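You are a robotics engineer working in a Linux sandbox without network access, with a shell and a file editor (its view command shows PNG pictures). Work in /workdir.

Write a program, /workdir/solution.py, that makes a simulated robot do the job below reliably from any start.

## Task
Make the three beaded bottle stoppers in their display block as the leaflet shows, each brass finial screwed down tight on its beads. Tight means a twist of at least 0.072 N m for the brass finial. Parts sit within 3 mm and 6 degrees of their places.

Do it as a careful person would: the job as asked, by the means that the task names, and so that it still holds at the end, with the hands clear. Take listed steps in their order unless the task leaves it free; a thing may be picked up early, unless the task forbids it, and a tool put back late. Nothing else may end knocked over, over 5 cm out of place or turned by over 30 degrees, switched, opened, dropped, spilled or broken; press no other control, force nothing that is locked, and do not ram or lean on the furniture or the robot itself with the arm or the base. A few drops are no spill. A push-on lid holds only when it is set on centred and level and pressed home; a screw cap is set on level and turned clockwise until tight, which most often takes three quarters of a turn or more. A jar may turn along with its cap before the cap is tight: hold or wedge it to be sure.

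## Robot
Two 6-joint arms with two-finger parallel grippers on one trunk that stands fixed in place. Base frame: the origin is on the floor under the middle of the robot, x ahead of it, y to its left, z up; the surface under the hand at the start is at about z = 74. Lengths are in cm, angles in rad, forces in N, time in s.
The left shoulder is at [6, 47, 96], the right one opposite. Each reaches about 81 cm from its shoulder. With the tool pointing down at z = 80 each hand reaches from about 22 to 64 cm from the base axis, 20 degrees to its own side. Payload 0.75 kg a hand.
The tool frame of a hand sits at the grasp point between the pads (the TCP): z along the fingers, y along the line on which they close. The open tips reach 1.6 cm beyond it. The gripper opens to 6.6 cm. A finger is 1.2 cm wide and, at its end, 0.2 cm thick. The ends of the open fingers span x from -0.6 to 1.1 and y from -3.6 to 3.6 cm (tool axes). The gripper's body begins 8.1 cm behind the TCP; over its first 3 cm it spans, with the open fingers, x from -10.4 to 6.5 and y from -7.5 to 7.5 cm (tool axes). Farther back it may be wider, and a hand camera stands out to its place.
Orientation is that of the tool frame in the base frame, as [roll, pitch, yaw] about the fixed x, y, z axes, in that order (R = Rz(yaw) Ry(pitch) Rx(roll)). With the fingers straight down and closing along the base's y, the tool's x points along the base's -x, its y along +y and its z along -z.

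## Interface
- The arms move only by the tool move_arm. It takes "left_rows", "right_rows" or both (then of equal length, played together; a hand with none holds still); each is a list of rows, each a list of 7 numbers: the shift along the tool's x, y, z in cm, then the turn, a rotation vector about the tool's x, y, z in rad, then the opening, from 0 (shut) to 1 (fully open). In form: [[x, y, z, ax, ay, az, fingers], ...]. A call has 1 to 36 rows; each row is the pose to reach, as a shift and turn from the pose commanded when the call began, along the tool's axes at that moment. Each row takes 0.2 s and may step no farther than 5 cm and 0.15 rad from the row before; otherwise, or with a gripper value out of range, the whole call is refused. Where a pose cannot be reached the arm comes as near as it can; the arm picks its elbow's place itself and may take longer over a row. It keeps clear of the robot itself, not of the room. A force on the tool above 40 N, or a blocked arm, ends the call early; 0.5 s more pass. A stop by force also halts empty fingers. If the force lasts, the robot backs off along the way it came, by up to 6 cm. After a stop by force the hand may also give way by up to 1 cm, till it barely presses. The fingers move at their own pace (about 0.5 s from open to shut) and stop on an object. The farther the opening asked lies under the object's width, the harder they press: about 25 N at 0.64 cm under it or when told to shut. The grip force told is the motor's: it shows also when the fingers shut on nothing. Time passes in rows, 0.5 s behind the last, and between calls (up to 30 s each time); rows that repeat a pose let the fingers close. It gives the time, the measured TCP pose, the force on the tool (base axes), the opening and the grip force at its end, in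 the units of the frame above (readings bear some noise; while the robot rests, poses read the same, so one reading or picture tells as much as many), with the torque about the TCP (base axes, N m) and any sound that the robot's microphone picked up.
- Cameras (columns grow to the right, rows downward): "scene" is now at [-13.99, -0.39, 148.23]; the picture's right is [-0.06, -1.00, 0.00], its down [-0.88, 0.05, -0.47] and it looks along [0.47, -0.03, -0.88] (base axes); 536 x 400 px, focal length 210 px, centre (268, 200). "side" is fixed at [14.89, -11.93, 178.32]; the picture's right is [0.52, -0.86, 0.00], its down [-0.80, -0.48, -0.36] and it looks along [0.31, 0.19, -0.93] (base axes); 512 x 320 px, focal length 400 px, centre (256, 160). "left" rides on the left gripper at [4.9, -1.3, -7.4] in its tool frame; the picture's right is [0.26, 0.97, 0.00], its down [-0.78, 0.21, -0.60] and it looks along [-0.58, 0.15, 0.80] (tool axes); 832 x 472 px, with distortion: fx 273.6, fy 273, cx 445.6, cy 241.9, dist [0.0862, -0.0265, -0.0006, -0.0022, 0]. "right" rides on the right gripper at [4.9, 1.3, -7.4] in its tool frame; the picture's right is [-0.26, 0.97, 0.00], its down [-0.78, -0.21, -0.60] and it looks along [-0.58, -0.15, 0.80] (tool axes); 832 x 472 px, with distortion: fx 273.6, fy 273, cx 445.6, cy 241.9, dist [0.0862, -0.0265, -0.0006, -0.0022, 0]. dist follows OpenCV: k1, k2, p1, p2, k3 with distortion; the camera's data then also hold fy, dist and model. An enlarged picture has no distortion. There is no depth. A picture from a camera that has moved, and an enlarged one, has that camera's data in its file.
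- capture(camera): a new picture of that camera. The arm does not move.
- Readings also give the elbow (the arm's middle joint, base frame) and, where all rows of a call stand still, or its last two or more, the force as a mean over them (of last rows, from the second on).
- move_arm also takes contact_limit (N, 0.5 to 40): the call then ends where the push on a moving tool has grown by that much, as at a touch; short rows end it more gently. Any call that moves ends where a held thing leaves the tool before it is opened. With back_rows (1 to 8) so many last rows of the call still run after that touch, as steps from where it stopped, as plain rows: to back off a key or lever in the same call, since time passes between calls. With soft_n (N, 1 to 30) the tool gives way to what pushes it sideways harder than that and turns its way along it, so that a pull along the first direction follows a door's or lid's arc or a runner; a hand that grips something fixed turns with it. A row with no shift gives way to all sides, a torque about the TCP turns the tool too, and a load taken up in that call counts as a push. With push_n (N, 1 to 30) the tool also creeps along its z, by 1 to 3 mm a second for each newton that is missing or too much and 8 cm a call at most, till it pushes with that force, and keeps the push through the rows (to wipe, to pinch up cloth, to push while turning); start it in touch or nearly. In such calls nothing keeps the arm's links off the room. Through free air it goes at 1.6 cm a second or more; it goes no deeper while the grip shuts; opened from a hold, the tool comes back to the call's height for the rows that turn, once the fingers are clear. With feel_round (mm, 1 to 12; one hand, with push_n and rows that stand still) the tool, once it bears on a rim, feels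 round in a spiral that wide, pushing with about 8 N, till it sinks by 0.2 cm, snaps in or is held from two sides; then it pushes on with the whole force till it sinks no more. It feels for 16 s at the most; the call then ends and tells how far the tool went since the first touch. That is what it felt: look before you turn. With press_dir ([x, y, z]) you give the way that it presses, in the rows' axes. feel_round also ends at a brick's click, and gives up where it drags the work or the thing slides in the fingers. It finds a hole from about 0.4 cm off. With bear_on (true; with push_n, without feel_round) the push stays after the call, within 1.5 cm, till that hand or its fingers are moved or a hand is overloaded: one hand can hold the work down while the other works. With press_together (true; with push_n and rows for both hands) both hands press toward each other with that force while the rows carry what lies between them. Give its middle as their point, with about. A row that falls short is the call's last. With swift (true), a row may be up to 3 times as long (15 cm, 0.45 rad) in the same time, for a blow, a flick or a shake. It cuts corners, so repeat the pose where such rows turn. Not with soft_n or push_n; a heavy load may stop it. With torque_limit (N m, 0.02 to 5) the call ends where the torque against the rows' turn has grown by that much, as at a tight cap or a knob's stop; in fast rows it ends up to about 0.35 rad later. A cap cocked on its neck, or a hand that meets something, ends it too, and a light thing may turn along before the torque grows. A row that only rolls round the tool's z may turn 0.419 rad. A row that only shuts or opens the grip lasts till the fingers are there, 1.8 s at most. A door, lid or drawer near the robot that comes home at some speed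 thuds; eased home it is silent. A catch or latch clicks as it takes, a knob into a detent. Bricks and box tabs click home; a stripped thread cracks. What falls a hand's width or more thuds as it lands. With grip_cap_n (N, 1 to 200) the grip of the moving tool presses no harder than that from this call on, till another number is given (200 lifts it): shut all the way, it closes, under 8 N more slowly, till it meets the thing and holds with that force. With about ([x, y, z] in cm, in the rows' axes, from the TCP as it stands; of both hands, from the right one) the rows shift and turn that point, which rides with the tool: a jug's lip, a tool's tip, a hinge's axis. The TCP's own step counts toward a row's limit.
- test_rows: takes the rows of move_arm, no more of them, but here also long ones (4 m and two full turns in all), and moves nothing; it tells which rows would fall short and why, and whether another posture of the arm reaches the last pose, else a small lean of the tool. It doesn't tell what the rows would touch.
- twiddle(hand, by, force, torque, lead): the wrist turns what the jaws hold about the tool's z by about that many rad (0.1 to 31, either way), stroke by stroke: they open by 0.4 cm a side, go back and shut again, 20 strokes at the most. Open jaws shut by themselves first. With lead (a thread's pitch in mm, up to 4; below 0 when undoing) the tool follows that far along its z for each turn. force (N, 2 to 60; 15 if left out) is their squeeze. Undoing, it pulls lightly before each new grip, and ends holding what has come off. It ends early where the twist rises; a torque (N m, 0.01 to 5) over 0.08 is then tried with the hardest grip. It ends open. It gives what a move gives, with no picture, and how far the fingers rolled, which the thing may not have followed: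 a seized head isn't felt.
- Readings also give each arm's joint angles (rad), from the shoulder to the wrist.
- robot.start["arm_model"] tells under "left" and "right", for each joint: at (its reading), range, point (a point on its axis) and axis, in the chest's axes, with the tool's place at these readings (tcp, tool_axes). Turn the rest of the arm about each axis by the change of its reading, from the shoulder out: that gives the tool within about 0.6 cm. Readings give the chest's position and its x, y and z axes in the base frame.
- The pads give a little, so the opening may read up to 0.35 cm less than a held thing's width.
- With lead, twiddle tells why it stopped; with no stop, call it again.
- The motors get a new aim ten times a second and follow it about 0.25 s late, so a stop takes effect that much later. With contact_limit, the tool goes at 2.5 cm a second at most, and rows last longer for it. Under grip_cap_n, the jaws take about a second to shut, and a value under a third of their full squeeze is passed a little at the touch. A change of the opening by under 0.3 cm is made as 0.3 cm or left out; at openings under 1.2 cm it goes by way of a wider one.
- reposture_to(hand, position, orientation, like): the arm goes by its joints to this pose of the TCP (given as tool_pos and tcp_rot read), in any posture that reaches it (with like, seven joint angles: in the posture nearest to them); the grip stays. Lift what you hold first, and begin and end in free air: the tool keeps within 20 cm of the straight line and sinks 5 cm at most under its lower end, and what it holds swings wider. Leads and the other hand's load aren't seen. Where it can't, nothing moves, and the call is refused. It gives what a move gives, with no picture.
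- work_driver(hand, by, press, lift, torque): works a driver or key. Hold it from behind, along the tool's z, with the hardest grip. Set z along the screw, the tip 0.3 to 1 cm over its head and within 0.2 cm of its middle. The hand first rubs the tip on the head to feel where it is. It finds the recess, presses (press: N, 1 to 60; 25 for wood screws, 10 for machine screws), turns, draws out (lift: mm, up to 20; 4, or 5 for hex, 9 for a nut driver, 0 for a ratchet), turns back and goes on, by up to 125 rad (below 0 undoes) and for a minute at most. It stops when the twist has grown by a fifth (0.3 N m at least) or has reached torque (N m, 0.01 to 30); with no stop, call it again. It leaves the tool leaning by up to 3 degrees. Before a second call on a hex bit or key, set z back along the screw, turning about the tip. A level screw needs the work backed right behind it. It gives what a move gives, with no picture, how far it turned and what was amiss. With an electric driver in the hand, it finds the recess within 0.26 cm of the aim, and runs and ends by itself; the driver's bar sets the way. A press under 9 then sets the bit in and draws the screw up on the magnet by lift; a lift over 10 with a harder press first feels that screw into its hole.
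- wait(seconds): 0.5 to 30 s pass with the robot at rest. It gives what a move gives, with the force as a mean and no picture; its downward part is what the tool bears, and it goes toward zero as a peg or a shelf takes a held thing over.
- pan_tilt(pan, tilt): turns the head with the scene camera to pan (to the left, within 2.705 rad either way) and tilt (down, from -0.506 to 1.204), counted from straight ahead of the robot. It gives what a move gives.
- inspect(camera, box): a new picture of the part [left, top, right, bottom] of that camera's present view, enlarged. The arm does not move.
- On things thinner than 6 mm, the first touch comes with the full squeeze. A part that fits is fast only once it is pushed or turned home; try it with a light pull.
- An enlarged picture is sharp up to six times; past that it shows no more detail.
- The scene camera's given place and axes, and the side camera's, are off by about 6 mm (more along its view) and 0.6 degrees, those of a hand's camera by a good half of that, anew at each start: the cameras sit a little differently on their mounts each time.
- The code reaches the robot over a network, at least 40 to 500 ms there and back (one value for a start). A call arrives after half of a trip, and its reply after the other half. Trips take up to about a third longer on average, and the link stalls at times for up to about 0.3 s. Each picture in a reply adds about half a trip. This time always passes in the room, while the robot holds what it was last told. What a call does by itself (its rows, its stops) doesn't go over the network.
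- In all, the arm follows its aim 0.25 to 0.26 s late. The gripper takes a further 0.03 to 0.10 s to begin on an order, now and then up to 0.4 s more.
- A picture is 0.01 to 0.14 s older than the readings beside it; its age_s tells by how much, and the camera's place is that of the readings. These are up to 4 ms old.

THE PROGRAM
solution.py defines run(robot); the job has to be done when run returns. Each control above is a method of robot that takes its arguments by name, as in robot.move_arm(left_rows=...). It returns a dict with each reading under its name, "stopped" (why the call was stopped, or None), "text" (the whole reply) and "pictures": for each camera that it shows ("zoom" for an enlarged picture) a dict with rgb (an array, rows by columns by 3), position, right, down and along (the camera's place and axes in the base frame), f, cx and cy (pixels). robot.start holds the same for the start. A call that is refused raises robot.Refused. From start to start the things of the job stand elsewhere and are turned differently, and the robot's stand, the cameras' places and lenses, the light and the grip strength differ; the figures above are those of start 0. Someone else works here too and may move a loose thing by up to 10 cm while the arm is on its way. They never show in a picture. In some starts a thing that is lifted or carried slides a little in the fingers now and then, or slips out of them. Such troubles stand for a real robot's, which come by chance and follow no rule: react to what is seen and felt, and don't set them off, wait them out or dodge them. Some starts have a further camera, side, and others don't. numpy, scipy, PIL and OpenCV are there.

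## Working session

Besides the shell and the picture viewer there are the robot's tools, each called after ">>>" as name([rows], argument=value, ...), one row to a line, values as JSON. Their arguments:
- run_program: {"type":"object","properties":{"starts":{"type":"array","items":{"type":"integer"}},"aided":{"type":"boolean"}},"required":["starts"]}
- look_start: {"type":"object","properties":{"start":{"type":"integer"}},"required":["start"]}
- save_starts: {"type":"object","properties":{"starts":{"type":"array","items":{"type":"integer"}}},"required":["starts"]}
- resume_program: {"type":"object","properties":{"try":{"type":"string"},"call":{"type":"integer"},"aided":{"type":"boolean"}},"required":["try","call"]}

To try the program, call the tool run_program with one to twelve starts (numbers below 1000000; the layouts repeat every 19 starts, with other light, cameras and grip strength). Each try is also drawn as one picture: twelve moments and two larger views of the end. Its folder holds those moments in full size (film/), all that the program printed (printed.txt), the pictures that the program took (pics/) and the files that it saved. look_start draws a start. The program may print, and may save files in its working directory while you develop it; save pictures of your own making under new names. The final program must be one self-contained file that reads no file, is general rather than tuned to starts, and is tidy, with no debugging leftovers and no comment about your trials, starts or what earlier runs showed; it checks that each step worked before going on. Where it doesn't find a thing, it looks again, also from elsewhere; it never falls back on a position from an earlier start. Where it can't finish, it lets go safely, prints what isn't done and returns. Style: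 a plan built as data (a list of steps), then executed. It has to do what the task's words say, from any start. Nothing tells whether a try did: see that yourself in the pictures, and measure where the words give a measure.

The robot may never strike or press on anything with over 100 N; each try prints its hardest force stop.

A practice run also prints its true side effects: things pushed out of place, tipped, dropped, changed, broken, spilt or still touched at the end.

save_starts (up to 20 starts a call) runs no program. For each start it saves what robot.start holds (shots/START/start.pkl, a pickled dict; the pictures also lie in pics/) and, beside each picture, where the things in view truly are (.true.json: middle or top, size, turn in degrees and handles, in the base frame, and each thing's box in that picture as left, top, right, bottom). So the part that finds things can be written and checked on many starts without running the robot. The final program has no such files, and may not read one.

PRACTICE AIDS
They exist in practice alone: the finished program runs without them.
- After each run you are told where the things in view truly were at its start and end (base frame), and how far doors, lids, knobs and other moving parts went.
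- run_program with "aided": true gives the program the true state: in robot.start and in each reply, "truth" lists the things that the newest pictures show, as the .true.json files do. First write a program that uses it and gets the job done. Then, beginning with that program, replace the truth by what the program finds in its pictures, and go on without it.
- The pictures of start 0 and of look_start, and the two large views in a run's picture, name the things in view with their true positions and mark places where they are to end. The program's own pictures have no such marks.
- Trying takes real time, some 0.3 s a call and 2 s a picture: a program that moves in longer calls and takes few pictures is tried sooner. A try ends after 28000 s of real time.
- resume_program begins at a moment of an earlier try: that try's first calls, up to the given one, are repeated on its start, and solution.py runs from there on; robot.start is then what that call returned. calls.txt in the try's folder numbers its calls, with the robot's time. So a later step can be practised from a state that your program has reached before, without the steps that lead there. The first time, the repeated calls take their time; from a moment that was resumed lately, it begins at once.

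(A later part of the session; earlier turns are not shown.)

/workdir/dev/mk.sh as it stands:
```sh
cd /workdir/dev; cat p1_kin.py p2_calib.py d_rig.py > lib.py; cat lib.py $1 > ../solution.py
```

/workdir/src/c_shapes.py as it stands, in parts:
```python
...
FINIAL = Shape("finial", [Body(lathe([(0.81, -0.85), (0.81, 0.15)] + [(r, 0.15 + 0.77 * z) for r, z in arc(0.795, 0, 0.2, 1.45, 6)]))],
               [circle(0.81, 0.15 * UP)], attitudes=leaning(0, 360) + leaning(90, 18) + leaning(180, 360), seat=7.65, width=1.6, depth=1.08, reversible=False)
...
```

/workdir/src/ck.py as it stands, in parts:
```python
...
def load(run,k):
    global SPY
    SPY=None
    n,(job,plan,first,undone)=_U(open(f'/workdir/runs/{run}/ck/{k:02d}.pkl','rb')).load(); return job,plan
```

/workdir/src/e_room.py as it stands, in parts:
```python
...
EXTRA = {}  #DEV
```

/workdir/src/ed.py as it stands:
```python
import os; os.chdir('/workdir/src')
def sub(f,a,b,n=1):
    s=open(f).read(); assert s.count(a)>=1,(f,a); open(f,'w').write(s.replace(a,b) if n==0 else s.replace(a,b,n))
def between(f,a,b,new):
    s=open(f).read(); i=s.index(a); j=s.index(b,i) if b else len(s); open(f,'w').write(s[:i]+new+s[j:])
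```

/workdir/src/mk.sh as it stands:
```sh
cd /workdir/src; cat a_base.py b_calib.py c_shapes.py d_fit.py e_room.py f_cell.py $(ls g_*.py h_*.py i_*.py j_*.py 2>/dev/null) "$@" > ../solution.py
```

>>> resume_program(try="023_start42", call=407, aided=true)

```text
start 42: the program ran to its end; ended at 829 s after 79 calls; force stops 0; side effects: none; picture: runs/025_start42/film.png
truly, at the start (base frame, cm): stopper stem middle [52.1, -23.0, 76.5], turned -90.0 degrees; teal cube bead middle [40.7, 33.7, 76.1], turned -94.0 degrees; white round bead middle [30.8, 39.3, 74.9], turned 24.0 degrees; pink barrel bead middle [32.9, 12.8, 76.1], turned 70.0 degrees; stopper stem middle [52.1, -29.2, 76.5], turned -90.0 degrees; purple cube bead middle [47.6, 10.6, 76.1], turned 60.0 degrees; yellow round bead middle [43.6, 10.6, 76.1], turned -89.0 degrees; teal barrel bead middle [38.9, 7.8, 76.1], turned -10.0 degrees; stopper stem middle [52.1, -35.4, 76.5], turned -90.0 degrees; pink cube bead middle [44.1, 1.9, 76.1], turned -32.0 degrees; blue round bead middle [44.6, 19.5, 76.1], turned 39.0 degrees; white barrel bead middle [25.7, -3.5, 74.9], turned -150.0 degrees; brass finial middle [32.8, -33.4, 76.1], turned -172.0 degrees; brass finial middle [53.0, -39.1, 76.1], turned 180.0 degrees; brass finial middle [34.8, -8.7, 76.1], turned -100.0 degrees; beige project board middle [45.5, -4.0, 75.1], turned -90.0 degrees
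truly, at the end (base frame, cm): stopper stem middle [52.1, -23.0, 76.5], turned -90.0 degrees; teal cube bead middle [40.7, 33.7, 76.1], turned -94.0 degrees; white round bead middle [30.8, 39.3, 74.9], turned 24.0 degrees; pink barrel bead middle [32.9, 12.8, 76.1], turned 70.0 degrees; stopper stem middle [51.9, -4.0, 81.5], turned 92.0 degrees; purple cube bead middle [51.9, -3.9, 81.7], turned -88.0 degrees; yellow round bead middle [51.9, -3.9, 83.5], turned 35.0 degrees; teal barrel bead middle [52.0, -4.0, 85.3], turned 122.0 degrees; stopper stem middle [52.1, -35.4, 76.5], turned -90.0 degrees; pink cube bead middle [44.1, 1.9, 76.1], turned -32.0 degrees; blue round bead middle [44.6, 19.5, 76.1], turned 39.0 degrees; white barrel bead middle [25.7, -3.5, 74.9], turned -150.0 degrees; brass finial middle [51.9, -4.0, 87.0], turned -20.0 degrees; brass finial middle [53.0, -39.1, 76.1], turned 180.0 degrees; brass finial middle [34.8, -8.7, 76.1], turned -100.0 degrees; display block middle [52.0, -4.0, 77.3], turned -90.0 degrees
^^^^
  File "solution.py", line 1779, in go
    self.arm.follow(self.arm.trace([tilted @ self.pose(a) for a in angles[len(angles) > 1:]]), free)
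    ~~~~~~~~~~~~~~~^^^^^^^^^^^^^^^^^^^^^^^^^^^^^^^^^^^^^^^^^^^^^^^^^^^^^^^^^^^^^^^^^^^^^^^^^^^^^^^^^
  File "solution.py", line 829, in follow
    self.play(aims + aims[-1:])
    ~~~~~~~~~^^^^^^^^^^^^^^^^^^
  File "solution.py", line 848, in play
    raise Trouble(f"the {self.hand} arm stopped: {stopped}")
<run_path>.Trouble: the right arm stopped: stopped in row 3 (right hand): the held thing left the tool; the commanded pose is now the measured one
```

```bash
cd /workdir; grep " M \|!!" runs/025_start42/log.txt | cut -c1-200 | tail -40
```

```text
 411  721.9 M start [ 0.69 -0.73 -0.  ] net 0 stem 0 tilt 0 [51.9, -4.1, 87.1] [[52.0, -4.0, 77.3]] open 2.89 0.0 F [-4.3, -3.1, 0.7] Tz 0.0
 428  745.0 M end (12, 2) net 3.0 stem 33.0 tilt 1 [52.0, -4.0, 87.1] [[52.0, -4.0, 77.3]] open 1.48 10.0 F [-3.8, -4.5, -0.4] Tz 0.04
 437  757.4 M end (12, 2) net 10.0 stem 69.0 tilt 1 [51.8, -4.2, 87.1] [[52.0, -4.0, 77.3]] open 1.48 10.1 F [-2.6, -3.0, 1.6] Tz 0.05
 443  766.9 M end (12, 4) net 18.0 stem 103.0 tilt 1 [52.0, -4.3, 87.1] [[52.0, -4.0, 77.3]] open 1.48 9.2 F [-2.8, -3.2, 1.1] Tz 0.05
 450  777.2 M end (12, 4) net 21.0 stem 145.0 tilt 2 [52.1, -4.2, 87.1] [[52.0, -4.0, 77.3]] open 1.48 9.9 F [-2.5, -2.9, 0.9] Tz 0.05
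 457  787.5 M end (12, 6) net 24.0 stem 187.0 tilt 2 [52.1, -4.3, 87.1] [[52.0, -4.0, 77.3]] open 1.48 10.2 F [-3.1, -3.9, 0.2] Tz -0.01
 466  799.9 M end (12, 6) net 32.0 stem 219.0 tilt 3 [52.3, -4.4, 87.1] [[52.0, -4.0, 77.3]] open 1.51 10.6 F [-3.0, -2.9, -0.4] Tz 0.04
 473  810.4 M end (12, 8) net 37.0 stem 236.0 tilt 3 [52.3, -4.3, 87.1] [[52.0, -4.0, 77.3]] open 1.51 10.6 F [-4.5, -3.7, 2.0] Tz 0.02
 486  828.6    !! stopped: stopped in row 3 (right hand): the held thing left the tool; the commanded pose is now the measured one
```

```bash
cd /workdir; sed -n '/^ 466/,/Traceback/p' runs/025_start42/log.txt | cut -c1-200; python3 - <<'E'
import pickle,numpy as np
d=pickle.load(open('/workdir/runs/025_start42/spy.pkl','rb'))
for i,(n,k,r) in enumerate(d['log']):
    if i+d['offset']>=466:
        f=[t for t in r.get('truth',[]) if 'finial' in t['name'] and t['centre'][2]>85]
        print(i+d['offset'],n,len(k.get('right_rows',[])),r['right_tool_pos'],r['right_opening'],r['right_finger_force'],r['right_force'],f and (f[0]['centre'],f[0]['yaw'],f[0]['tilt']))
E
grep -n swings runs/025_start42/log.txt
```

```text
 466  799.9 M end (12, 6) net 32.0 stem 219.0 tilt 3 [52.3, -4.4, 87.1] [[52.0, -4.0, 77.3]] open 1.51 10.6 F [-3.0, -2.9, -0.4] Tz 0.04
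 471  807.1    hold 1.51 0.08
 473  810.4 M end (12, 8) net 37.0 stem 236.0 tilt 3 [52.3, -4.3, 87.1] [[52.0, -4.0, 77.3]] open 1.51 10.6 F [-4.5, -3.7, 2.0] Tz 0.02
 477  816.5    hold 1.53 0.1
 482  822.6    hold 1.53 0.1
 485  826.8    hold 1.48 0.05
 486  828.6    !! stopped: stopped in row 3 (right hand): the held thing left the tool; the commanded pose is now the measured one
 486  828.6 Traceback (most recent call last):
466 move_arm 7 [52.17, -4.86, 88.16] 1.51 10.6 [-3.0, -2.9, -0.4] ([52.3, -4.4, 87.1], 4.0, 3)
467 move_arm 2 [51.7, -4.37, 88.2] 1.51 10.7 [-2.7, -3.2, 0.0] ([51.8, -4.0, 87.1], 3.0, 1)
468 move_arm 1 [51.71, -4.4, 88.14] 2.91 0.1 [-2.9, -3.9, 0.0] ([52.0, -4.0, 87.0], 3.0, 0)
469 move_arm 7 [51.52, -4.53, 87.99] 2.91 0.1 [-4.0, -3.4, 0.5] ([52.0, -4.0, 87.0], 3.0, 0)
470 move_arm 2 [51.5, -4.4, 88.02] 2.91 0.0 [1.1, 1.1, -0.2] ([52.0, -4.0, 87.0], 3.0, 0)
471 move_arm 1 [51.6, -4.35, 88.1] 1.51 9.6 [1.2, 0.9, -0.3] ([51.9, -4.0, 87.1], 3.0, 0)
472 move_arm 3 [52.09, -4.81, 88.16] 1.51 9.4 [-2.7, 0.4, 1.6] ([52.3, -4.4, 87.1], 2.0, 4)
473 move_arm 7 [52.13, -4.84, 88.28] 1.51 10.6 [-4.5, -3.7, 2.0] ([52.3, -4.3, 87.1], -18.0, 3)
474 move_arm 2 [51.66, -4.27, 88.3] 1.51 10.9 [-2.3, -3.1, 1.3] ([51.9, -3.9, 87.1], -17.0, 1)
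475 move_arm 1 [51.66, -4.29, 88.24] 2.91 0.0 [-1.1, -3.0, 0.3] ([52.0, -4.0, 87.0], -17.0, 0)
476 move_arm 7 [51.53, -4.47, 88.06] 2.91 0.1 [-4.1, -3.1, 0.9] ([52.0, -4.0, 87.0], -17.0, 0)
477 move_arm 1 [51.62, -4.36, 88.15] 1.53 9.3 [-0.5, -1.2, 1.2] ([51.9, -4.0, 87.0], -17.0, 0)
478 move_arm 1 [51.62, -4.36, 88.15] 2.94 0.1 [-1.3, -1.7, 0.8] ([52.0, -4.0, 87.0], -17.0, 0)
479 move_arm 2 [51.38, -4.48, 87.88] 2.94 0.1 [4.3, 3.5, -1.4] ([52.0, -4.0, 87.0], -17.0, 0)
480 move_arm 2 [51.52, -4.28, 88.23] 2.94 0.0 [0.4, -0.3, -2.4] ([52.0, -4.0, 87.0], -17.0, 0)
481 move_arm 2 [51.44, -4.32, 88.16] 2.94 0.0 [4.3, 2.9, -1.2] ([52.0, -4.0, 87.0], -17.0, 0)
482 move_arm 1 [51.43, -4.53, 87.93] 1.53 9.7 [2.0, 1.8, 0.2] ([51.8, -4.0, 87.1], -17.0, 1)
483 move_arm 1 [51.43, -4.53, 87.95] 2.94 0.0 [2.4, 1.7, -1.6] ([52.0, -4.0, 87.0], -17.0, 0)
484 move_arm 2 [51.52, -4.44, 88.28] 2.94 0.0 [-0.4, 1.0, -1.7] ([52.0, -4.0, 87.0], -17.0, 0)
485 move_arm 1 [51.54, -4.39, 88.43] 1.48 9.6 [0.6, 0.5, -0.7] ([51.9, -4.0, 87.1], -17.0, 0)
486 move_arm 3 [52.55, -5.35, 88.47] 0.03 0.0 [-2.4, 0.1, 0.1] ([51.9, -4.0, 87.0], -20.0, 0)
1: 407  718.3 swings [('left', 15, -15), ('left', 37, -37), ('left', 0, 0), ('right', 52, -52), ('right', 60, -60), ('right', 0, 0)] right [ 0.47  0.44 -0.77]
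```

```bash
cd /workdir/src; python3 - <<'E'
exec(open('/workdir/src/ed.py').read())
between('x4.py','    for cap, w in','        EXTRA',"    t.widths[FINIAL] = 1.48\n    for cap, w in [(22, 3), (22, 3), (22, 5), (22, 5), (22, 7), (22, 7), (22, 9), (22, 9), (22, 9), (22, 11), (22, 11), (22, 11), (22, 11), (200, 11), (200, 11), (200, 11), (200, 13), (200, 13), (200, 13), (200, 15), (200, 15), (200, 15)]:\n")
E
sh mk.sh spy.py x4.py
```

```text
(no output)
```

>>> resume_program(try="023_start42", call=407, aided=true)

```text
start 42: the program ran to its end; ended at 939 s after 154 calls; force stops 0; side effects: none; picture: runs/026_start42/film.png
truly, at the start (base frame, cm): stopper stem middle [52.1, -23.0, 76.5], turned -90.0 degrees; teal cube bead middle [40.7, 33.7, 76.1], turned -94.0 degrees; white round bead middle [30.8, 39.3, 74.9], turned 24.0 degrees; pink barrel bead middle [32.9, 12.8, 76.1], turned 70.0 degrees; stopper stem middle [52.1, -29.2, 76.5], turned -90.0 degrees; purple cube bead middle [47.6, 10.6, 76.1], turned 60.0 degrees; yellow round bead middle [43.6, 10.6, 76.1], turned -89.0 degrees; teal barrel bead middle [38.9, 7.8, 76.1], turned -10.0 degrees; stopper stem middle [52.1, -35.4, 76.5], turned -90.0 degrees; pink cube bead middle [44.1, 1.9, 76.1], turned -32.0 degrees; blue round bead middle [44.6, 19.5, 76.1], turned 39.0 degrees; white barrel bead middle [25.7, -3.5, 74.9], turned -150.0 degrees; brass finial middle [32.8, -33.4, 76.1], turned -172.0 degrees; brass finial middle [53.0, -39.1, 76.1], turned 180.0 degrees; brass finial middle [34.8, -8.7, 76.1], turned -100.0 degrees; beige project board middle [45.5, -4.0, 75.1], turned -90.0 degrees
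truly, at the end (base frame, cm): stopper stem middle [52.1, -23.0, 76.5], turned -90.0 degrees; teal cube bead middle [40.7, 33.7, 76.1], turned -94.0 degrees; white round bead middle [30.8, 39.3, 74.9], turned 24.0 degrees; pink barrel bead middle [32.9, 12.8, 76.1], turned 70.0 degrees; stopper stem middle [52.0, -4.0, 81.5], turned 131.0 degrees; purple cube bead middle [51.9, -4.0, 81.7], turned -49.0 degrees; yellow round bead middle [51.9, -4.0, 83.5], turned 73.0 degrees; teal barrel bead middle [52.0, -4.0, 85.3], turned 159.0 degrees; stopper stem middle [52.1, -35.4, 76.5], turned -90.0 degrees; pink cube bead middle [44.1, 1.9, 76.1], turned -32.0 degrees; blue round bead middle [44.6, 19.5, 76.1], turned 39.0 degrees; white barrel bead middle [25.7, -3.5, 74.9], turned -150.0 degrees; brass finial middle [52.0, -4.0, 87.0], turned 94.0 degrees; brass finial middle [53.0, -39.1, 76.1], turned 180.0 degrees; brass finial middle [34.8, -8.7, 76.1], turned -100.0 degrees; display block middle [52.0, -4.1, 77.3], turned -90.0 degrees
```

```bash
cd /workdir; grep " M \|!!" runs/026_start42/log.txt | cut -c1-200 | tail -40
```

```text
 411  721.9 M start [ 0.69 -0.73 -0.  ] net 0 stem 0 tilt 0 [51.9, -4.1, 87.1] [[52.0, -4.0, 77.3]] open 2.89 0.0 F [-4.3, -3.1, 0.7] Tz 0.0
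 416  729.3 M end (22, 3) net 20.0 stem 22.0 tilt 2 [52.1, -4.3, 87.1] [[52.0, -4.0, 77.3]] open 1.48 19.6 F [-3.5, -2.9, -1.0] Tz 0.0
 424  740.8 M end (22, 3) net 22.0 stem 60.0 tilt 2 [51.9, -4.3, 87.1] [[52.0, -4.0, 77.3]] open 1.48 18.2 F [-1.4, -2.3, 0.2] Tz -0.04
 430  749.7 M end (22, 5) net 38.0 stem 86.0 tilt 2 [52.2, -4.3, 87.1] [[52.0, -4.0, 77.3]] open 1.46 22.4 F [-2.6, -1.9, 0.7] Tz 0.06
 438  760.6 M end (22, 5) net 41.0 stem 126.0 tilt 3 [52.2, -4.4, 87.1] [[52.0, -4.0, 77.3]] open 1.48 19.7 F [-3.1, -3.3, 2.4] Tz 0.03
 445  770.3 M end (22, 7) net 47.0 stem 164.0 tilt 4 [52.3, -4.5, 87.1] [[52.0, -4.0, 77.3]] open 1.48 18.0 F [-2.4, -1.6, 0.5] Tz 0.02
 451  778.9 M end (22, 7) net 51.0 stem 202.0 tilt 4 [52.4, -4.5, 87.1] [[52.0, -4.0, 77.3]] open 1.48 20.4 F [-3.3, -2.2, 1.0] Tz 0.05
 459  790.0 M end (22, 9) net 94.0 stem 207.0 tilt 5 [52.5, -4.6, 87.4] [[52.0, -4.0, 77.3]] open 1.48 19.8 F [-2.8, -2.9, 1.4] Tz 0.05
 465  799.1 M end (22, 9) net 94.0 stem 248.0 tilt 4 [52.3, -4.5, 87.1] [[52.0, -4.0, 77.3]] open 1.51 18.4 F [-2.8, -2.6, 2.2] Tz 0.03
 471  808.4 M end (22, 9) net 94.0 stem 296.0 tilt 5 [52.4, -4.6, 87.1] [[52.0, -4.0, 77.3]] open 1.51 20.6 F [-3.1, -2.6, 0.9] Tz 0.0
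 477  818.0 M end (22, 11) net 94.0 stem 302.0 tilt 4 [52.4, -4.5, 87.1] [[52.0, -4.0, 77.3]] open 1.51 18.8 F [-3.7, -3.2, 1.5] Tz 0.07
 484  828.5 M end (22, 11) net 129.0 stem 301.0 tilt 4 [52.4, -4.5, 87.1] [[52.0, -4.0, 77.3]] open 1.51 21.6 F [-4.5, -2.5, 2.7] Tz 0.1
 490  838.5 M end (22, 11) net 177.0 stem 303.0 tilt 4 [52.4, -4.5, 87.1] [[52.0, -4.0, 77.3]] open 1.51 20.6 F [-3.4, -1.5, 1.3] Tz 0.03
 496  847.8 M end (22, 11) net 207.0 stem 319.0 tilt 4 [52.3, -4.6, 87.1] [[52.0, -4.0, 77.3]] open 1.51 21.0 F [-3.3, -1.8, 1.1] Tz 0.02
 502  857.0 M end (200, 11) net 207.0 stem 364.0 tilt 5 [52.5, -4.6, 87.1] [[52.0, -4.0, 77.3]] open 1.48 33.0 F [-3.3, -1.0, 0.2] Tz 0.05
 508  866.0 M end (200, 11) net 238.0 stem 378.0 tilt 4 [52.4, -4.5, 87.1] [[52.0, -4.0, 77.3]] open 1.48 33.0 F [-3.7, -1.1, 1.4] Tz 0.08
 514  875.1 M end (200, 11) net 238.0 stem 423.0 tilt 4 [52.4, -4.5, 87.1] [[52.0, -4.1, 77.3]] open 1.48 33.2 F [-4.5, -1.2, 1.2] Tz 0.05
 523  887.5 M end (200, 13) net 238.0 stem 437.0 tilt 5 [52.6, -4.4, 87.2] [[52.0, -4.1, 77.3]] open 1.53 33.0 F [-7.5, -3.0, 4.7] Tz 0.01
 529  896.4 M end (200, 13) net 275.0 stem 433.0 tilt 5 [52.6, -4.6, 87.1] [[52.0, -4.1, 77.3]] open 1.48 33.7 F [-6.6, -3.0, 2.4] Tz 0.11
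 535  905.0 M end (200, 13) net 320.0 stem 434.0 tilt 5 [52.6, -4.5, 87.1] [[52.0, -4.1, 77.3]] open 1.51 32.9 F [-6.4, -2.8, 3.4] Tz 0.07
 543  916.2 M end (200, 15) net 321.0 stem 470.0 tilt 4 [52.5, -4.5, 87.1] [[52.0, -4.1, 77.3]] open 1.56 33.0 F [-6.4, -3.0, 4.3] Tz 0.04
 551  926.9 M end (200, 15) net 322.0 stem 513.0 tilt 4 [52.5, -4.5, 87.2] [[52.0, -4.1, 77.3]] open 1.56 32.8 F [-5.8, -2.5, 4.0] Tz 0.03
 557  935.9 M end (200, 15) net 321.0 stem 556.0 tilt 4 [52.5, -4.4, 87.1] [[52.0, -4.1, 77.3]] open 1.59 32.7 F [-7.3, -3.2, 3.3] Tz 0.1
```

```bash
cd /workdir; for r in runs/01[2-9]_start3 runs/020_start3; do echo == $r $(ls $r | tr '\n' ' ') $(tail -1 $r/calls.txt); done; ls *.py dev* 2>/dev/null; tail -60 runs/020_start3/printed.txt | cut -c1-180
```

```text
== runs/012_start3 calls.txt film film.png log.pkl pics printed.txt solution.py 175 269.3 s inspect
== runs/013_start3 calls.txt film film.png log.pkl pics printed.txt solution.py 217 468.2 s inspect
== runs/014_start3 calls.txt film film.png log.pkl pics printed.txt solution.py 252 531.5 s move_arm
== runs/015_start3 calls.txt film film.png log.pkl pics printed.txt solution.py 244 504.9 s inspect
== runs/016_start3 calls.txt film film.png log.pkl pics printed.txt solution.py 276 539.7 s move_arm
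== runs/017_start3 calls.txt film film.png log.pkl pics printed.txt solution.py 242 508.8 s inspect
== runs/018_start3 calls.txt film film.png log.pkl pics printed.txt solution.py 273 544.0 s move_arm
== runs/019_start3 calls.txt film film.png log.pkl pics printed.txt solution.py 332 612.7 s move_arm
== runs/020_start3 calls.txt film film.png log.pkl pics printed.txt solution.py 286 584.2 s move_arm
solution.py

dev:
base.py
cal10.pkl
cal3.pkl
cal4.pkl
d_rig.py
dv.py
e1.py
e10.py
e11.py
e12.py
e13.py
e14.py
e15.py
e16.py
e17.py
e2.py
e3.py
e4.py
e5.py
e6.py
e7.py
e8.py
e9.py
lib.py
mk.sh
ncal3.pkl
p1_kin.py
p2_calib.py
plan19.pkl
plan20.pkl
plan26.pkl
plan28.pkl
plan31.pkl
plan36.pkl
pts19.pkl
pts20.pkl
pts26.pkl
pts28.pkl
pts31.pkl
pts36.pkl
sheet.py
t_cal.py
t_lag.py
start [51.5  -6.37 87.58] 23 2.65 [-1.1, -0.3, -1.1] [0.01, 0.02, 0.02] 48.0 81.0 -12.0 0 tot 0
pressed -2 [52.13 -5.85 89.41] 63 0.0 [0.5, -0.1, 16.4] [-0.07, 0.02, 0.06] 49.0 82.0 -11.0 4 tot 0.0
   55 [52.22 -5.91 89.4 ] 54 0.0 [1.6, 0.2, 15.4] [-0.04, 0.03, 0.03] 49.0 82.0 -11.0 4 tot 0.0
   45 [52.23 -5.92 89.37] 45 0.0 [-1.7, -0.8, 14.7] [0.06, -0.08, 0.0] 49.0 82.0 -11.0 4 tot 0.0
   35 [52.13 -5.9  89.34] 36 0.0 [-0.6, -1.0, 12.8] [0.06, -0.05, -0.04] 49.0 82.0 -11.0 4 tot 0.0
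   25 [52.02 -6.18 89.14] 27 0.0 [-3.5, -4.0, 14.1] [0.08, -0.06, 0.01] 49.0 82.0 -11.0 4 tot 0.0
  open [51.57 -5.93 89.26] 25 2.6 [-3.7, -3.5, -1.6] [0.0, -0.09, 0.0] 49.0 82.0 -11.0 0 tot 0.0
pressed -3 [52.17 -5.92 89.32] 62 0.0 [-0.1, -1.0, 20.4] [-0.04, 0.05, 0.04] 51.0 83.0 -10.0 4 tot 1.0
   55 [52.25 -5.89 89.29] 53 0.0 [-0.5, -1.0, 20.5] [0.04, 0.07, 0.06] 51.0 83.0 -10.0 5 tot 1.0
   45 [52.22 -5.86 89.27] 45 0.0 [-0.2, -1.7, 20.7] [-0.03, 0.01, 0.05] 50.0 83.0 -10.0 5 tot 0.0
   35 [52.08 -5.91 89.2 ] 36 0.0 [-1.0, -1.4, 17.7] [0.01, 0.04, 0.0] 50.0 83.0 -10.0 5 tot 0.0
   25 [51.97 -6.09 88.97] 27 0.0 [-4.6, -4.0, 18.0] [0.09, -0.06, 0.01] 50.0 83.0 -10.0 5 tot 0.0
  open [52.06 -6.94 88.36] 23 2.55 [-2.4, -4.8, -1.2] [0.01, -0.03, 0.01] 50.0 83.0 -11.0 4 tot 1.0
pressed -3 [52.05 -5.77 89.06] 62 0.0 [-0.5, 0.1, 20.3] [0.03, -0.03, 0.09] 48.0 81.0 -13.0 3 tot 1.0
   55 [51.95 -5.73 89.04] 54 0.0 [-0.4, -0.5, 19.5] [0.06, -0.02, 0.08] 48.0 80.0 -13.0 4 tot 1.0
   45 [51.82 -5.65 89.01] 45 0.0 [-0.7, 0.2, 19.0] [0.06, -0.03, 0.03] 48.0 80.0 -13.0 4 tot 1.0
   35 [51.7 -5.6 89. ] 37 0.0 [-2.4, -1.5, 16.2] [0.13, -0.17, 0.04] 47.0 80.0 -13.0 3 tot 0.0
   25 [51.45 -5.59 88.96] 27 0.0 [-4.4, -3.0, 17.4] [0.1, -0.15, 0.06] 47.0 79.0 -14.0 2 tot 1.0
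  open [51.47 -5.87 89.19] 26 2.6 [-3.7, -3.6, 0.3] [0.04, -0.06, 0.0] 47.0 80.0 -13.0 0 tot 0.0
pressed -4 [52.16 -5.77 89.15] 61 0.0 [0.4, 0.7, 26.5] [0.07, 0.02, 0.0] 48.0 81.0 -12.0 3 tot 0.0
   55 [52.13 -5.72 89.14] 53 0.0 [1.4, -0.6, 25.1] [0.06, 0.01, 0.05] 48.0 80.0 -13.0 4 tot 1.0
   45 [52.09 -5.67 89.08] 44 0.0 [-2.2, -1.4, 25.4] [0.04, -0.07, 0.0] 48.0 80.0 -13.0 4 tot 1.0
   35 [51.99 -5.64 89.08] 37 0.0 [-1.9, -1.6, 21.6] [0.09, -0.12, 0.0] 47.0 80.0 -13.0 4 tot 0.0
   25 [50.83 -6.71 85.17] 26 0.0 [-1.9, -1.0, 0.4] [0.1, -0.06, -0.01] 48.0 81.0 -12.0 0 tot 0.0
  open [51.9  -6.7  88.07] 24 2.57 [-1.5, -3.5, -1.4] [0.02, -0.06, 0.01] 50.0 82.0 -11.0 3 tot 1.0
```

```bash
cd /workdir; for r in 014 015 016 017; do echo == $r; cut -c1-150 runs/${r}_start3/printed.txt | tail -32; done
```

```text
== 014
start [51.55 -5.87 88.39] -15 2.57 [-0.9, -1.5, 0.7] [0.08, -0.09, 0.0] [52.0, -6.0, 87.0] -162.0 59.0 0 tot 0
pressed 0.3 [51.74 -6.46 88.32] 64 1.51 [-3.3, -2.2, 0.1] [0.02, -0.07, -0.07] [52.1, -6.0, 87.1] -162.0 59.0 1 tot 0.0
   55 [51.94 -6.03 88.35] 55 1.51 [3.2, 2.1, 5.7] [0.04, 0.08, 0.08] [52.4, -5.7, 87.1] -172.0 50.0 3 tot -1.0
   45 [51.85 -6.03 88.33] 45 1.51 [2.4, 2.5, 5.4] [0.02, 0.11, 0.05] [52.4, -5.7, 87.1] 179.0 40.0 3 tot 0.0
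   35 [51.73 -6.1  88.33] 35 1.51 [-0.5, 0.7, 0.7] [0.13, -0.01, -0.01] [52.4, -5.9, 87.1] 168.0 30.0 2 tot -1.0
   25 [51.47 -6.17 88.3 ] 25 1.51 [-2.8, -2.8, -0.3] [0.16, -0.08, 0.01] [52.2, -6.1, 87.1] 159.0 21.0 1 tot -1.0
  open [51.58 -6.14 88.36] 24 2.6 [-0.8, -0.1, 1.0] [0.01, 0.03, 0.02] [52.1, -6.1, 87.0] 158.0 20.0 0 tot -1.0
pressed -0.7 [51.96 -6.15 88.17] 64 1.51 [-2.5, -2.2, 6.0] [-0.06, 0.14, 0.04] [52.3, -5.8, 87.1] 158.0 20.0 2 tot -1.0
   55 [52.05 -5.87 88.1 ] 55 1.48 [0.3, 0.7, 8.2] [0.07, 0.02, 0.02] [52.5, -5.6, 87.1] 156.0 19.0 4 tot -2.0
   45 [51.96 -5.79 88.04] 45 1.46 [2.2, 1.3, 9.0] [0.0, 0.09, 0.06] [52.4, -5.6, 87.1] 156.0 18.0 4 tot -1.0
   35 [51.85 -5.83 88.03] 35 1.46 [-0.3, 1.5, 4.7] [0.17, -0.06, 0.01] [52.4, -5.7, 87.1] 146.0 8.0 3 tot -1.0
   25 [51.63 -5.89 87.99] 25 1.46 [-4.6, -3.5, 5.0] [0.13, 0.0, 0.06] [52.3, -5.9, 87.1] 136.0 -1.0 1 tot -2.0
  open [51.42 -6.3  87.84] 24 2.55 [-2.4, -2.4, -0.6] [0.05, -0.05, 0.02] [52.1, -6.0, 87.0] 136.0 -1.0 0 tot -2.0
pressed -1.5 [52.14 -6.07 88.24] 64 1.46 [-4.7, -5.1, 11.5] [-0.01, 0.05, 0.06] [52.5, -5.6, 87.1] 136.0 -1.0 4 tot -2.0
   55 [52.1  -5.88 88.18] 54 1.46 [-4.2, -3.2, 14.3] [0.02, 0.12, 0.14] [52.6, -5.5, 87.1] 130.0 -2.0 5 tot -7.0
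   45 [52.04 -5.71 88.02] 45 1.48 [-2.2, -1.4, 11.6] [0.0, 0.08, 0.06] [52.6, -5.5, 87.1] 126.0 -3.0 5 tot -10.0
   35 [51.9  -5.67 87.92] 35 1.51 [-2.3, -1.2, 7.5] [0.12, -0.04, 0.07] [52.5, -5.5, 87.1] 123.0 -7.0 4 tot -9.0
   25 [51.82 -5.83 87.88] 25 1.51 [-3.3, -3.3, 9.2] [0.14, -0.04, 0.07] [52.5, -5.8, 87.1] 114.0 -15.0 3 tot -10.0
  open [51.46 -6.19 87.86] 24 2.6 [-0.3, -0.1, 0.3] [0.0, -0.06, 0.03] [52.1, -6.0, 87.0] 114.0 -15.0 0 tot -10.0
pressed -2.3 [52.3  -5.83 88.04] 63 1.53 [-2.1, -2.3, 15.9] [-0.01, 0.13, 0.01] [52.6, -5.5, 87.1] 116.0 -13.0 5 tot -10.0
   55 [52.2  -5.72 87.8 ] 55 1.48 [-2.4, -0.9, 16.1] [0.08, 0.17, 0.09] [52.6, -5.4, 87.1] 110.0 -13.0 5 tot -16.0
   45 [52.21 -5.6  87.78] 44 1.48 [-3.8, -3.3, 15.5] [0.0, 0.15, 0.04] [52.7, -5.4, 87.1] 102.0 -13.0 5 tot -24.0
   35 [52.09 -5.55 87.76] 35 1.48 [-4.1, -2.4, 11.8] [0.18, -0.08, 0.04] [52.7, -5.4, 87.1] 93.0 -13.0 5 tot -33.0
   25 [52.   -5.53 87.76] 26 1.48 [-5.1, -2.8, 13.2] [-0.1, -0.03, 0.06] [52.7, -5.5, 87.1] 84.0 -13.0 5 tot -42.0
  open [51.39 -6.21 87.59] 23 2.57 [-2.2, -2.3, -1.5] [0.02, -0.07, 0.01] [52.2, -5.9, 87.0] 85.0 -12.0 0 tot -42.0
pressed -3 [52.34 -5.73 87.8 ] 63 1.48 [-6.3, -4.6, 18.9] [0.03, 0.24, 0.03] [52.7, -5.4, 87.1] 85.0 -11.0 5 tot -43.0
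   55 [52.3  -5.63 87.78] 54 1.46 [-7.3, -6.8, 20.5] [-0.03, 0.4, 0.14] [52.7, -5.3, 87.1] 77.0 -12.0 5 tot -50.0
   45 [52.25 -5.55 87.74] 45 1.43 [-7.7, -5.0, 20.5] [0.07, 0.16, 0.02] [52.8, -5.3, 87.1] 68.0 -12.0 6 tot -59.0
   35 [52.18 -5.5  87.72] 35 1.43 [-7.3, -6.2, 18.0] [0.08, -0.11, 0.01] [52.8, -5.4, 87.1] 59.0 -12.0 5 tot -68.0
   25 [52.08 -5.47 87.71] 26 1.43 [-7.8, -6.8, 18.4] [0.03, -0.14, 0.1] [52.8, -5.4, 87.1] 49.0 -12.0 5 tot -78.0
  open [51.45 -6.39 87.53] 23 2.65 [-0.3, -0.3, -1.0] [0.04, 0.02, -0.01] [52.2, -5.9, 87.0] 48.0 -12.0 0 tot -79.0
== 015
pre t 484.7 tcp [51.45 -5.46 81.08] open 4.5 0.1 F [-1.3, 1.0, 2.2] T [0.07, -0.03, 0.05]  {}
      stopper stem [52.0, -6.0, 81.5] yaw 60.0 tilt 0
closed t 486.7 tcp [51.68 -5.27 81.08] open 2.55 22.5 F [-2.3, 2.9, 3.0] T [0.02, 0.07, 0.06]  {}
      stopper stem [52.0, -6.0, 81.5] yaw 59.0 tilt 0
up t 488.7 tcp [51.23 -4.97 83.18] open 2.55 23.0 F [3.8, -4.1, -5.2] T [-0.13, -0.07, 0.0]  {}
      stopper stem [51.5, -5.6, 83.5] yaw 59.0 tilt 2
there t 491.7 tcp [38.44 -8.46 84.38] open 2.55 22.9 F [2.9, -4.0, -4.5] T [0.1, 0.0, 0.0]  {}
      stopper stem [38.7, -9.0, 84.7] yaw 59.0 tilt 7
 t 491.7 tcp [38.44 -8.46 84.38] open 2.55 22.9 F [2.9, -4.0, -4.5] T [0.1, 0.0, 0.0]  {}
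      brass finial [38.4, -8.3, 90.2] yaw -163.0 tilt 7
 t 504.6 tcp [38.01 -8.1  91.38] open 2.99 0.2 F [-0.3, -1.7, 1.8] T [0.17, -0.06, 0.06]  {}
      brass finial [38.8, -8.0, 90.3] yaw -162.0 tilt 7
== 016
54 0.284 0.0 [1.13, -0.1, 0.1] -0.06 -158.0 64.0 7 tot 0.0
60 0.387 0.0 [1.09, -0.14, 0.07] -0.027 -158.0 64.0 7 tot 0.0
66 0.497 0.0 [0.99, -0.26, 0.05] 0.005 -157.0 64.0 7 tot 1.0
72 0.593 0.0 [1.02, -0.19, 0.11] -0.066 -157.0 64.0 7 tot 1.0
78 0.695 0.0 [0.99, -0.37, 0.16] -0.093 -157.0 64.0 7 tot 1.0
84 0.815 0.0 [0.79, -0.29, 0.07] -0.017 -157.0 65.0 7 tot 0.0
90 0.923 0.0 [0.76, -0.39, 0.0] 0.061 -157.0 65.0 7 tot 0.0
96 1.014 0.0 [0.72, -0.51, 0.1] -0.024 -157.0 64.0 7 tot 1.0
102 1.045 0.0 [0.15, -1.35, 0.89] -0.709 -157.0 64.0 7 tot 1.0
108 1.096 0.0 [-0.53, -2.01, 1.49] -1.224 -157.0 64.0 7 tot 1.0
114 1.145 0.0 [-0.76, -3.01, 2.1] -1.679 -157.0 65.0 7 tot 0.0
   >> move_arm ['stops so far: 1', 'stopped in row 2 (right hand): the arm was blocked (hand on the other arm); the commanded pose is now the measured
STOP stopped in row 2 (right hand): the arm was blocked (hand on the other arm); the commanded pose is now the measured one
120 1.169 0.0 [-0.09, 0.0, 0.01] -0.015 -157.0 65.0 7 tot 0.0
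Traceback (most recent call last):
  File "solution.py", line 511, in run
    rows(b,R,[(roll(a-3),0),(roll(a),0)]); rep(f'{a}')
    ~~~~^^^^^^^^^^^^^^^^^^^^^^^^^^^^^^^^^
  File "solution.py", line 483, in rows
    o=b.call('move_arm',**{h+'_rows':[[*map(float,c.local(x.p)),*map(float,spin_of(c.R.T@x.R)),float(w/6.6)] for x,w in part]},**k)
  File "solution.py", line 363, in call
    o=getattr(s.robot,name)(**k)
Refused: row 1 steps farther than a row can; nothing moved
== 017
 t 477.5 tcp [38.37 -8.28 94.95] open 1.56 22.9 F [3.1, 3.8, -2.0] T [-0.06, 0.08, -0.01]  {}
      brass finial [38.8, -8.1, 95.1] yaw -161.0 tilt 4
 t 477.5 tcp [38.37 -8.28 94.95] open 1.56 22.9 F [3.1, 3.8, -2.0] T [-0.06, 0.08, -0.01]  {}
      stopper stem [39.0, -7.8, 89.6] yaw 61.0 tilt 4
   >> move_arm ['left hand out of reach, approached as far as the arm can: row 4 (row 4: joint 6 at its end (1 is at the shoulder); short by 1.9 cm an
   >> move_arm ['left hand out of reach, approached as far as the arm can: row 11 (row 11: joint 6 at its end (1 is at the shoulder); short by 0.6 cm 
   >> move_arm ['left hand out of reach, approached as far as the arm can: row 1 (row 1: joint 4, 6 at its end (1 is at the shoulder); short by 0.5 cm
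   >> move_arm ['left hand out of reach, approached as far as the arm can: row 4 (row 4: joint 4, 6 at its end (1 is at the shoulder); short by 0.5 cm
   >> move_arm ['left hand out of reach, approached as far as the arm can: row 3 (row 3: joint 4, 6 at its end (1 is at the shoulder); short by 0.5 cm
   >> move_arm ['left hand out of reach, approached as far as the arm can: row 2 (row 2: joint 4, 6 at its end (1 is at the shoulder); short by 0.5 cm
closed t 495.7 tcp [38.34 -5.98 88.9 ] open 2.63 23.2 F [-1.6, 2.2, 1.8] T [-0.11, -0.02, 0.02]  {}
      stopper stem [39.1, -7.8, 89.7] yaw 61.0 tilt 7
{'name': 'stopper stem', 'centre': [39.2, -7.8, 89.6], 'size': [3.0, 2.6, 10.7], 'yaw': 61.0, 'tilt': 7, 'foot_top_z': [84.1, 95.1]} {'name': 'brass f
 t 508.7 tcp [38.27 -8.31 96.31] open 2.96 0.0 F [-0.5, 0.7, 2.1] T [-0.03, 0.09, -0.02]  {}
      brass finial [38.8, -8.4, 95.0] yaw -161.0 tilt 7
```

```bash
cd /workdir; for r in 018 019; do echo == $r; cut -c1-130 runs/${r}_start3/printed.txt | grep -v "^   [2345]5 \|>> move" | tail -48; done; tail -32 runs/019_start3/solution.py | cut -c1-220
```

```text
== 018
[0.87 0.43 1.28 0.01 1.3  0.86]
start 0.862 2.96 0.041 0.05 -161.0 61.0 7 tot 0
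free -114 -1.134 2.96 -0.013 0.0 -161.0 61.0 7 tot 0.0
free -108 -1.026 2.96 0.025 0.01 -161.0 61.0 7 tot 0.0
free -102 -0.922 2.96 -0.04 0.02 -161.0 61.0 7 tot 0.0
free -96 -0.824 2.96 0.002 0.01 -161.0 61.0 7 tot 0.0
free -90 -0.717 2.96 0.006 0.04 -161.0 61.0 7 tot 0.0
closed -0.716 1.46 0.01 -0.02 -162.0 60.0 8 tot 0.0
-84 -0.623 1.46 -0.14 -0.08 -163.0 60.0 7 tot -1.0
-78 -0.52 1.46 -0.157 -0.11 -168.0 59.0 7 tot -5.0
-72 -0.421 1.46 -0.136 -0.16 -173.0 59.0 7 tot -10.0
-66 -0.316 1.46 -0.185 -0.19 -176.0 58.0 7 tot -12.0
-60 -0.216 1.46 -0.185 -0.17 -179.0 58.0 6 tot -15.0
-54 -0.11 1.48 -0.162 -0.16 -180.0 57.0 6 tot -15.0
-48 -0.005 1.51 -0.145 -0.16 180.0 57.0 5 tot -15.0
-42 0.117 1.48 -0.012 -0.06 179.0 57.0 5 tot -16.0
-36 0.22 1.46 -0.097 -0.09 179.0 57.0 5 tot -16.0
-30 0.326 1.43 -0.032 -0.03 179.0 57.0 5 tot -16.0
-24 0.433 1.38 -0.04 -0.03 179.0 58.0 5 tot -17.0
STOP stopped in row 2 (right hand): the held thing left the tool; the commanded pose is now the measured one
-18 0.543 0.0 -0.026 -0.02 179.0 58.0 2 tot -17.0
-12 0.648 0.0 -0.022 0.04 179.0 58.0 2 tot -17.0
-6 0.754 0.0 -0.004 0.04 179.0 58.0 2 tot -17.0
0 0.855 0.0 -0.017 0.02 179.0 58.0 2 tot -17.0
6 0.962 0.0 -0.001 0.01 179.0 58.0 2 tot -17.0
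12 1.063 0.0 0.007 0.03 179.0 58.0 2 tot -17.0
18 1.173 0.0 0.007 -0.02 179.0 58.0 2 tot -17.0
24 1.274 0.0 -0.001 0.0 179.0 58.0 2 tot -17.0
30 1.384 0.0 -0.012 0.04 179.0 58.0 2 tot -17.0
36 1.485 0.0 -0.009 0.0 179.0 57.0 2 tot -16.0
42 1.588 0.0 -0.001 0.05 179.0 57.0 2 tot -16.0
48 1.695 0.0 0.048 0.0 179.0 57.0 2 tot -16.0
== 019
-20 1.43 0.21 0.18 62.0 1.0 0 tot 0.0
-24 1.46 0.17 0.19 62.0 1.0 0 tot 0.0
-28 1.48 0.159 0.12 63.0 1.0 0 tot 1.0
-32 1.48 0.161 0.12 63.0 1.0 0 tot 1.0
-36 1.4 0.011 0.02 63.0 1.0 1 tot 1.0
-40 1.38 0.07 0.04 63.0 2.0 1 tot 0.0
-44 1.35 0.099 0.05 63.0 2.0 1 tot 0.0
-48 1.35 0.15 0.06 63.0 2.0 1 tot 0.0
-52 1.35 0.13 0.09 63.0 2.0 1 tot 0.0
-56 1.3 0.05 0.02 64.0 2.0 1 tot 1.0
-56 1.3 0.01 0.04 64.0 2.0 1 tot 1.0
-52 1.3 -0.131 -0.11 64.0 2.0 1 tot 1.0
-48 1.25 -0.049 -0.07 64.0 2.0 2 tot 1.0
-44 1.17 -0.02 -0.01 64.0 2.0 2 tot 1.0
STOP stopped in row 1 (right hand): the held thing left the tool; the commanded pose is now the measured one
-40 0.0 -0.01 0.01 64.0 2.0 4 tot 1.0
-36 0.0 0.012 -0.01 64.0 2.0 4 tot 1.0
-32 0.0 0.01 0.02 64.0 2.0 4 tot 1.0
-28 0.0 0.01 -0.01 64.0 2.0 4 tot 1.0
-24 0.0 -0.0 0.0 64.0 2.0 4 tot 1.0
-20 0.0 -0.009 0.04 64.0 2.0 4 tot 1.0
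-16 0.0 -0.029 0.02 64.0 2.0 4 tot 1.0
-12 0.0 0.009 0.07 64.0 2.0 4 tot 1.0
-8 0.0 0.01 -0.02 64.0 3.0 4 tot 0.0
-4 0.0 -0.01 -0.05 64.0 3.0 4 tot 0.0
0 0.0 -0.04 0.02 64.0 3.0 4 tot 0.0
4 0.0 0.011 -0.04 64.0 3.0 4 tot 0.0
8 0.0 0.0 -0.01 64.0 3.0 4 tot 0.0
12 0.0 0.01 -0.01 64.0 3.0 4 tot 0.0
16 0.0 -0.01 0.01 64.0 3.0 4 tot 0.0
20 0.0 -0.0 -0.04 64.0 3.0 4 tot 0.0
24 0.0 -0.01 0.0 64.0 3.0 4 tot 0.0
28 0.0 -0.021 0.02 64.0 3.0 4 tot 0.0
32 0.0 -0.041 -0.05 64.0 3.0 4 tot 0.0
36 0.0 0.009 0.02 64.0 3.0 4 tot 0.0
40 0.0 -0.01 -0.01 64.0 3.0 4 tot 0.0
44 0.0 -0.031 0.01 64.0 3.0 4 tot 0.0
48 0.0 0.011 0.0 64.0 3.0 4 tot 0.0
52 0.0 -0.031 0.02 64.0 3.0 4 tot 0.0
56 0.0 -0.01 0.02 64.0 3.0 4 tot 0.0
60 0.0 0.002 0.06 64.0 3.0 4 tot 0.0
64 0.0 -0.018 -0.04 64.0 3.0 4 tot 0.0
68 0.0 -0.021 0.0 64.0 3.0 4 tot 0.0
72 0.0 -0.012 -0.01 64.0 3.0 4 tot 0.0
76 0.0 -0.068 0.01 64.0 3.0 4 tot 0.0
80 0.0 -0.011 0.01 64.0 3.0 4 tot 0.0
84 0.0 0.02 0.0 64.0 3.0 4 tot 0.0
88 0.0 0.019 0.01 64.0 3.0 4 tot 0.0
        rel=f['yaw']-s['yaw']
        if S['rel'] is not None: S['tot']+=wrap(rel-S['rel'],360)
        S['rel']=rel
        print(tag,r[R+'_opening'],round(np.array(r[R+'_wrist_torque'])@b.pose(R).R[:,2],3),r[L+'_wrist_torque'][2],f['yaw'],s['yaw'],s['tilt'],'tot',S['tot'])
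    try:
        print(b.q(L))
        b.travel(L,PP(32,4,90,-58,80),near=[1.02,.74,1.68,0,-.68,0]); print(b.q(L))
        b.snap(R)
        C=np.array(b.true('finial',b.pose(R).p)['centre'])+OFF; K=b.kin[R]
        def pose(a,dz): 
            Rr=aim(a*DEG,30*DEG); return K.reading_for(Pose(C+UP*dz-Rr@np.array([.2,0,.9]),Rr),b.q(R))
        rows(b,R,[(pose(a,.6),2.6) for a in np.linspace(A0,45,10)]+[(pose(45,.3),0)]*3+[(pose(45,z),0) for z in np.linspace(1,9,9)])
        b.go({R:PP(38,-8,96,45,30)}); b.snap(R); b.show(R,'finial'); b.show(R,'stem')
        s=b.true('stem',b.pose(R).p); f=b.true('finial',b.pose(R).p)
        ax=unit(np.array(f['centre'])-s['centre']); hexc=np.array(s['centre'])+OFF-1.45*ax
        G=grasp(hexc,-58,80,.9)
        b.jaws(L,4.5)
        b.go({L:G.shifted([-2,3,1])}); b.go({L:G.shifted([0,0,1])},step=1)
        creep(b,L,G); b.jaws(L,0,5); b.show(L,'stem',hexc,'closed')
        b.jaws(R,3); b.go({R:b.pose(R).shifted([0,0,4])}); b.snap(L)
        s=b.true('stem',b.pose(R).p); f=b.true('finial',b.pose(R).p); print(s,f)
        ax=unit(np.array(f['centre'])-s['centre']); f=np.array(f['centre'])+OFF
        Rr=swing(UP,ax)@aim(30*DEG,0); X=Pose(f-Rr@np.array([0.2,0,.7]),Rr)
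        b.go({R:X.shifted([0,0,3])}); creep(b,R,X.shifted([0,0,.1])); b.zoom(L,f,14)
        b.show(R,'finial',f)
        c=b.cmd[R]
        def roll(a): return c@Pose(np.array([.2,0,0]),spin(UP*a*DEG))@Pose(np.array([-.2,0,0]),np.eye(3))
        b.jaws(R,0,4); rep('closed')
        for a in list(range(-4,-60,-4))+list(range(-56,90,4)):
            rows(b,R,[(roll(a),0)]); rep(f'{a}')
    finally:
        b.save()
```

```bash
cd /workdir; cat > src/t24.py <<'E'
import pickle,sys,numpy as np
def w(a): return (a+180)%360-180
def go(log,at,off=0,every=1):
    rel=None;tot=0;out=[];lastz=None
    for i,e in enumerate(log):
        r=e[-1] if isinstance(e,tuple) else e
        if not isinstance(r,dict): r=[x for x in e if isinstance(x,dict) and 'clock' in x][0]
        T=r.get('truth') or []
        f=[t for t in T if 'finial' in t['name'] and np.hypot(t['centre'][0]-at[0],t['centre'][1]-at[1])<1.2 and 86.5<t['centre'][2]<87.75]
        s=[t for t in T if 'stem' in t['name'] and np.hypot(t['centre'][0]-at[0],t['centre'][1]-at[1])<1.2]
        if f and s:
            x=f[0]['yaw']-s[0]['yaw']; d=0
            if rel is not None: d=-w(x-rel); tot+=d
            rel=x
            if abs(d)>3 or not out: out.append('%d:%d(%.1f)'%(i+off,tot,f[0]['centre'][2]-s[0]['centre'][2]))
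    print(' '.join(out),'END',tot,'rel',rel)
d=pickle.load(open('/workdir/runs/023_start42/spy.pkl','rb')); go(d['log'],(52,-4))
for r in ('011','012','013','014'):
    try:
        d=pickle.load(open(f'/workdir/runs/{r}_start3/log.pkl','rb')); print(r,type(d),len(d)); go(d if isinstance(d,list) else d['log'],(52,-6))
    except Exception as e: print(r,repr(e))
E
python3 src/t24.py; grep -n "" runs/013_start3/printed.txt | cut -c1-140 | awk 'NR%3==0' | head -40
```

```text
189:0(6.0) 192:55(6.0) 208:88(6.0) 217:134(6.0) 226:160(6.0) 234:239(6.0) 242:339(5.9) 247:401(5.9) 256:489(5.9) 263:591(5.9) 271:663(5.8) 279:770(5.8) 284:825(5.8) 293:941(5.8) 298:1036(5.8) 305:1107(5.8) 314:1179(5.8) 319:1244(5.7) 325:1319(5.7) 332:1397(5.7) 341:1486(5.7) 348:1548(5.7) 353:1644(5.7) 362:1663(5.7) 368:1733(5.6) 374:1761(5.6) 380:1842(5.6) 385:1923(5.6) 391:2024(5.6) 396:2105(5.6) 402:2124(5.6) END 2125.0 rel -75.0
011 <class 'list'> 7
 END 0 rel None
012 <class 'list'> 3
 END 0 rel None
013 <class 'list'> 3
 END 0 rel None
014 <class 'list'> 1
 END 0 rel None
3:turned 1 289.3 [51.47 -5.78 88.44] 1.51 [-3.9, -4.1, 1.7] [0.1, -0.01, 0.04] [52.2, -6.2, 87.4] 26.0 -116.0 2 tot -212.0
6:turned 4 319.0 [51.43 -5.8  88.39] 1.46 [-4.1, -3.7, 0.8] [0.19, -0.04, 0.04] [52.2, -6.2, 87.3] 53.0 -132.0 2 tot -529.0
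9:turned 7 347.8 [51.44 -5.77 88.42] 1.51 [-3.7, -4.0, 0.7] [0.19, 0.02, 0.02] [52.2, -6.2, 87.2] 79.0 -141.0 1 tot -854.0
12:turned 10 377.5 [51.54 -5.84 88.41] 1.48 [-4.4, -3.7, 0.2] [0.18, -0.02, 0.05] [52.2, -6.3, 87.2] 104.0 -158.0 2 tot -1172.0
15:turned 13 407.1 [51.43 -5.76 88.36] 1.48 [-6.1, -4.6, 0.4] [0.17, 0.01, 0.07] [52.1, -6.2, 87.1] 132.0 -174.0 1 tot -1488.0
18:turned 16 436.2 [51.45 -5.78 88.4 ] 1.48 [-4.0, -3.4, 0.6] [0.19, -0.04, 0.07] [52.1, -6.2, 87.1] 162.0 18.0 1 tot -1650.0
21:turned 19 465.9 [51.53 -5.85 88.4 ] 1.48 [-3.1, -3.3, -0.8] [0.17, -0.04, 0.02] [52.2, -6.3, 87.1] -162.0 60.0 2 tot -1656.0
```

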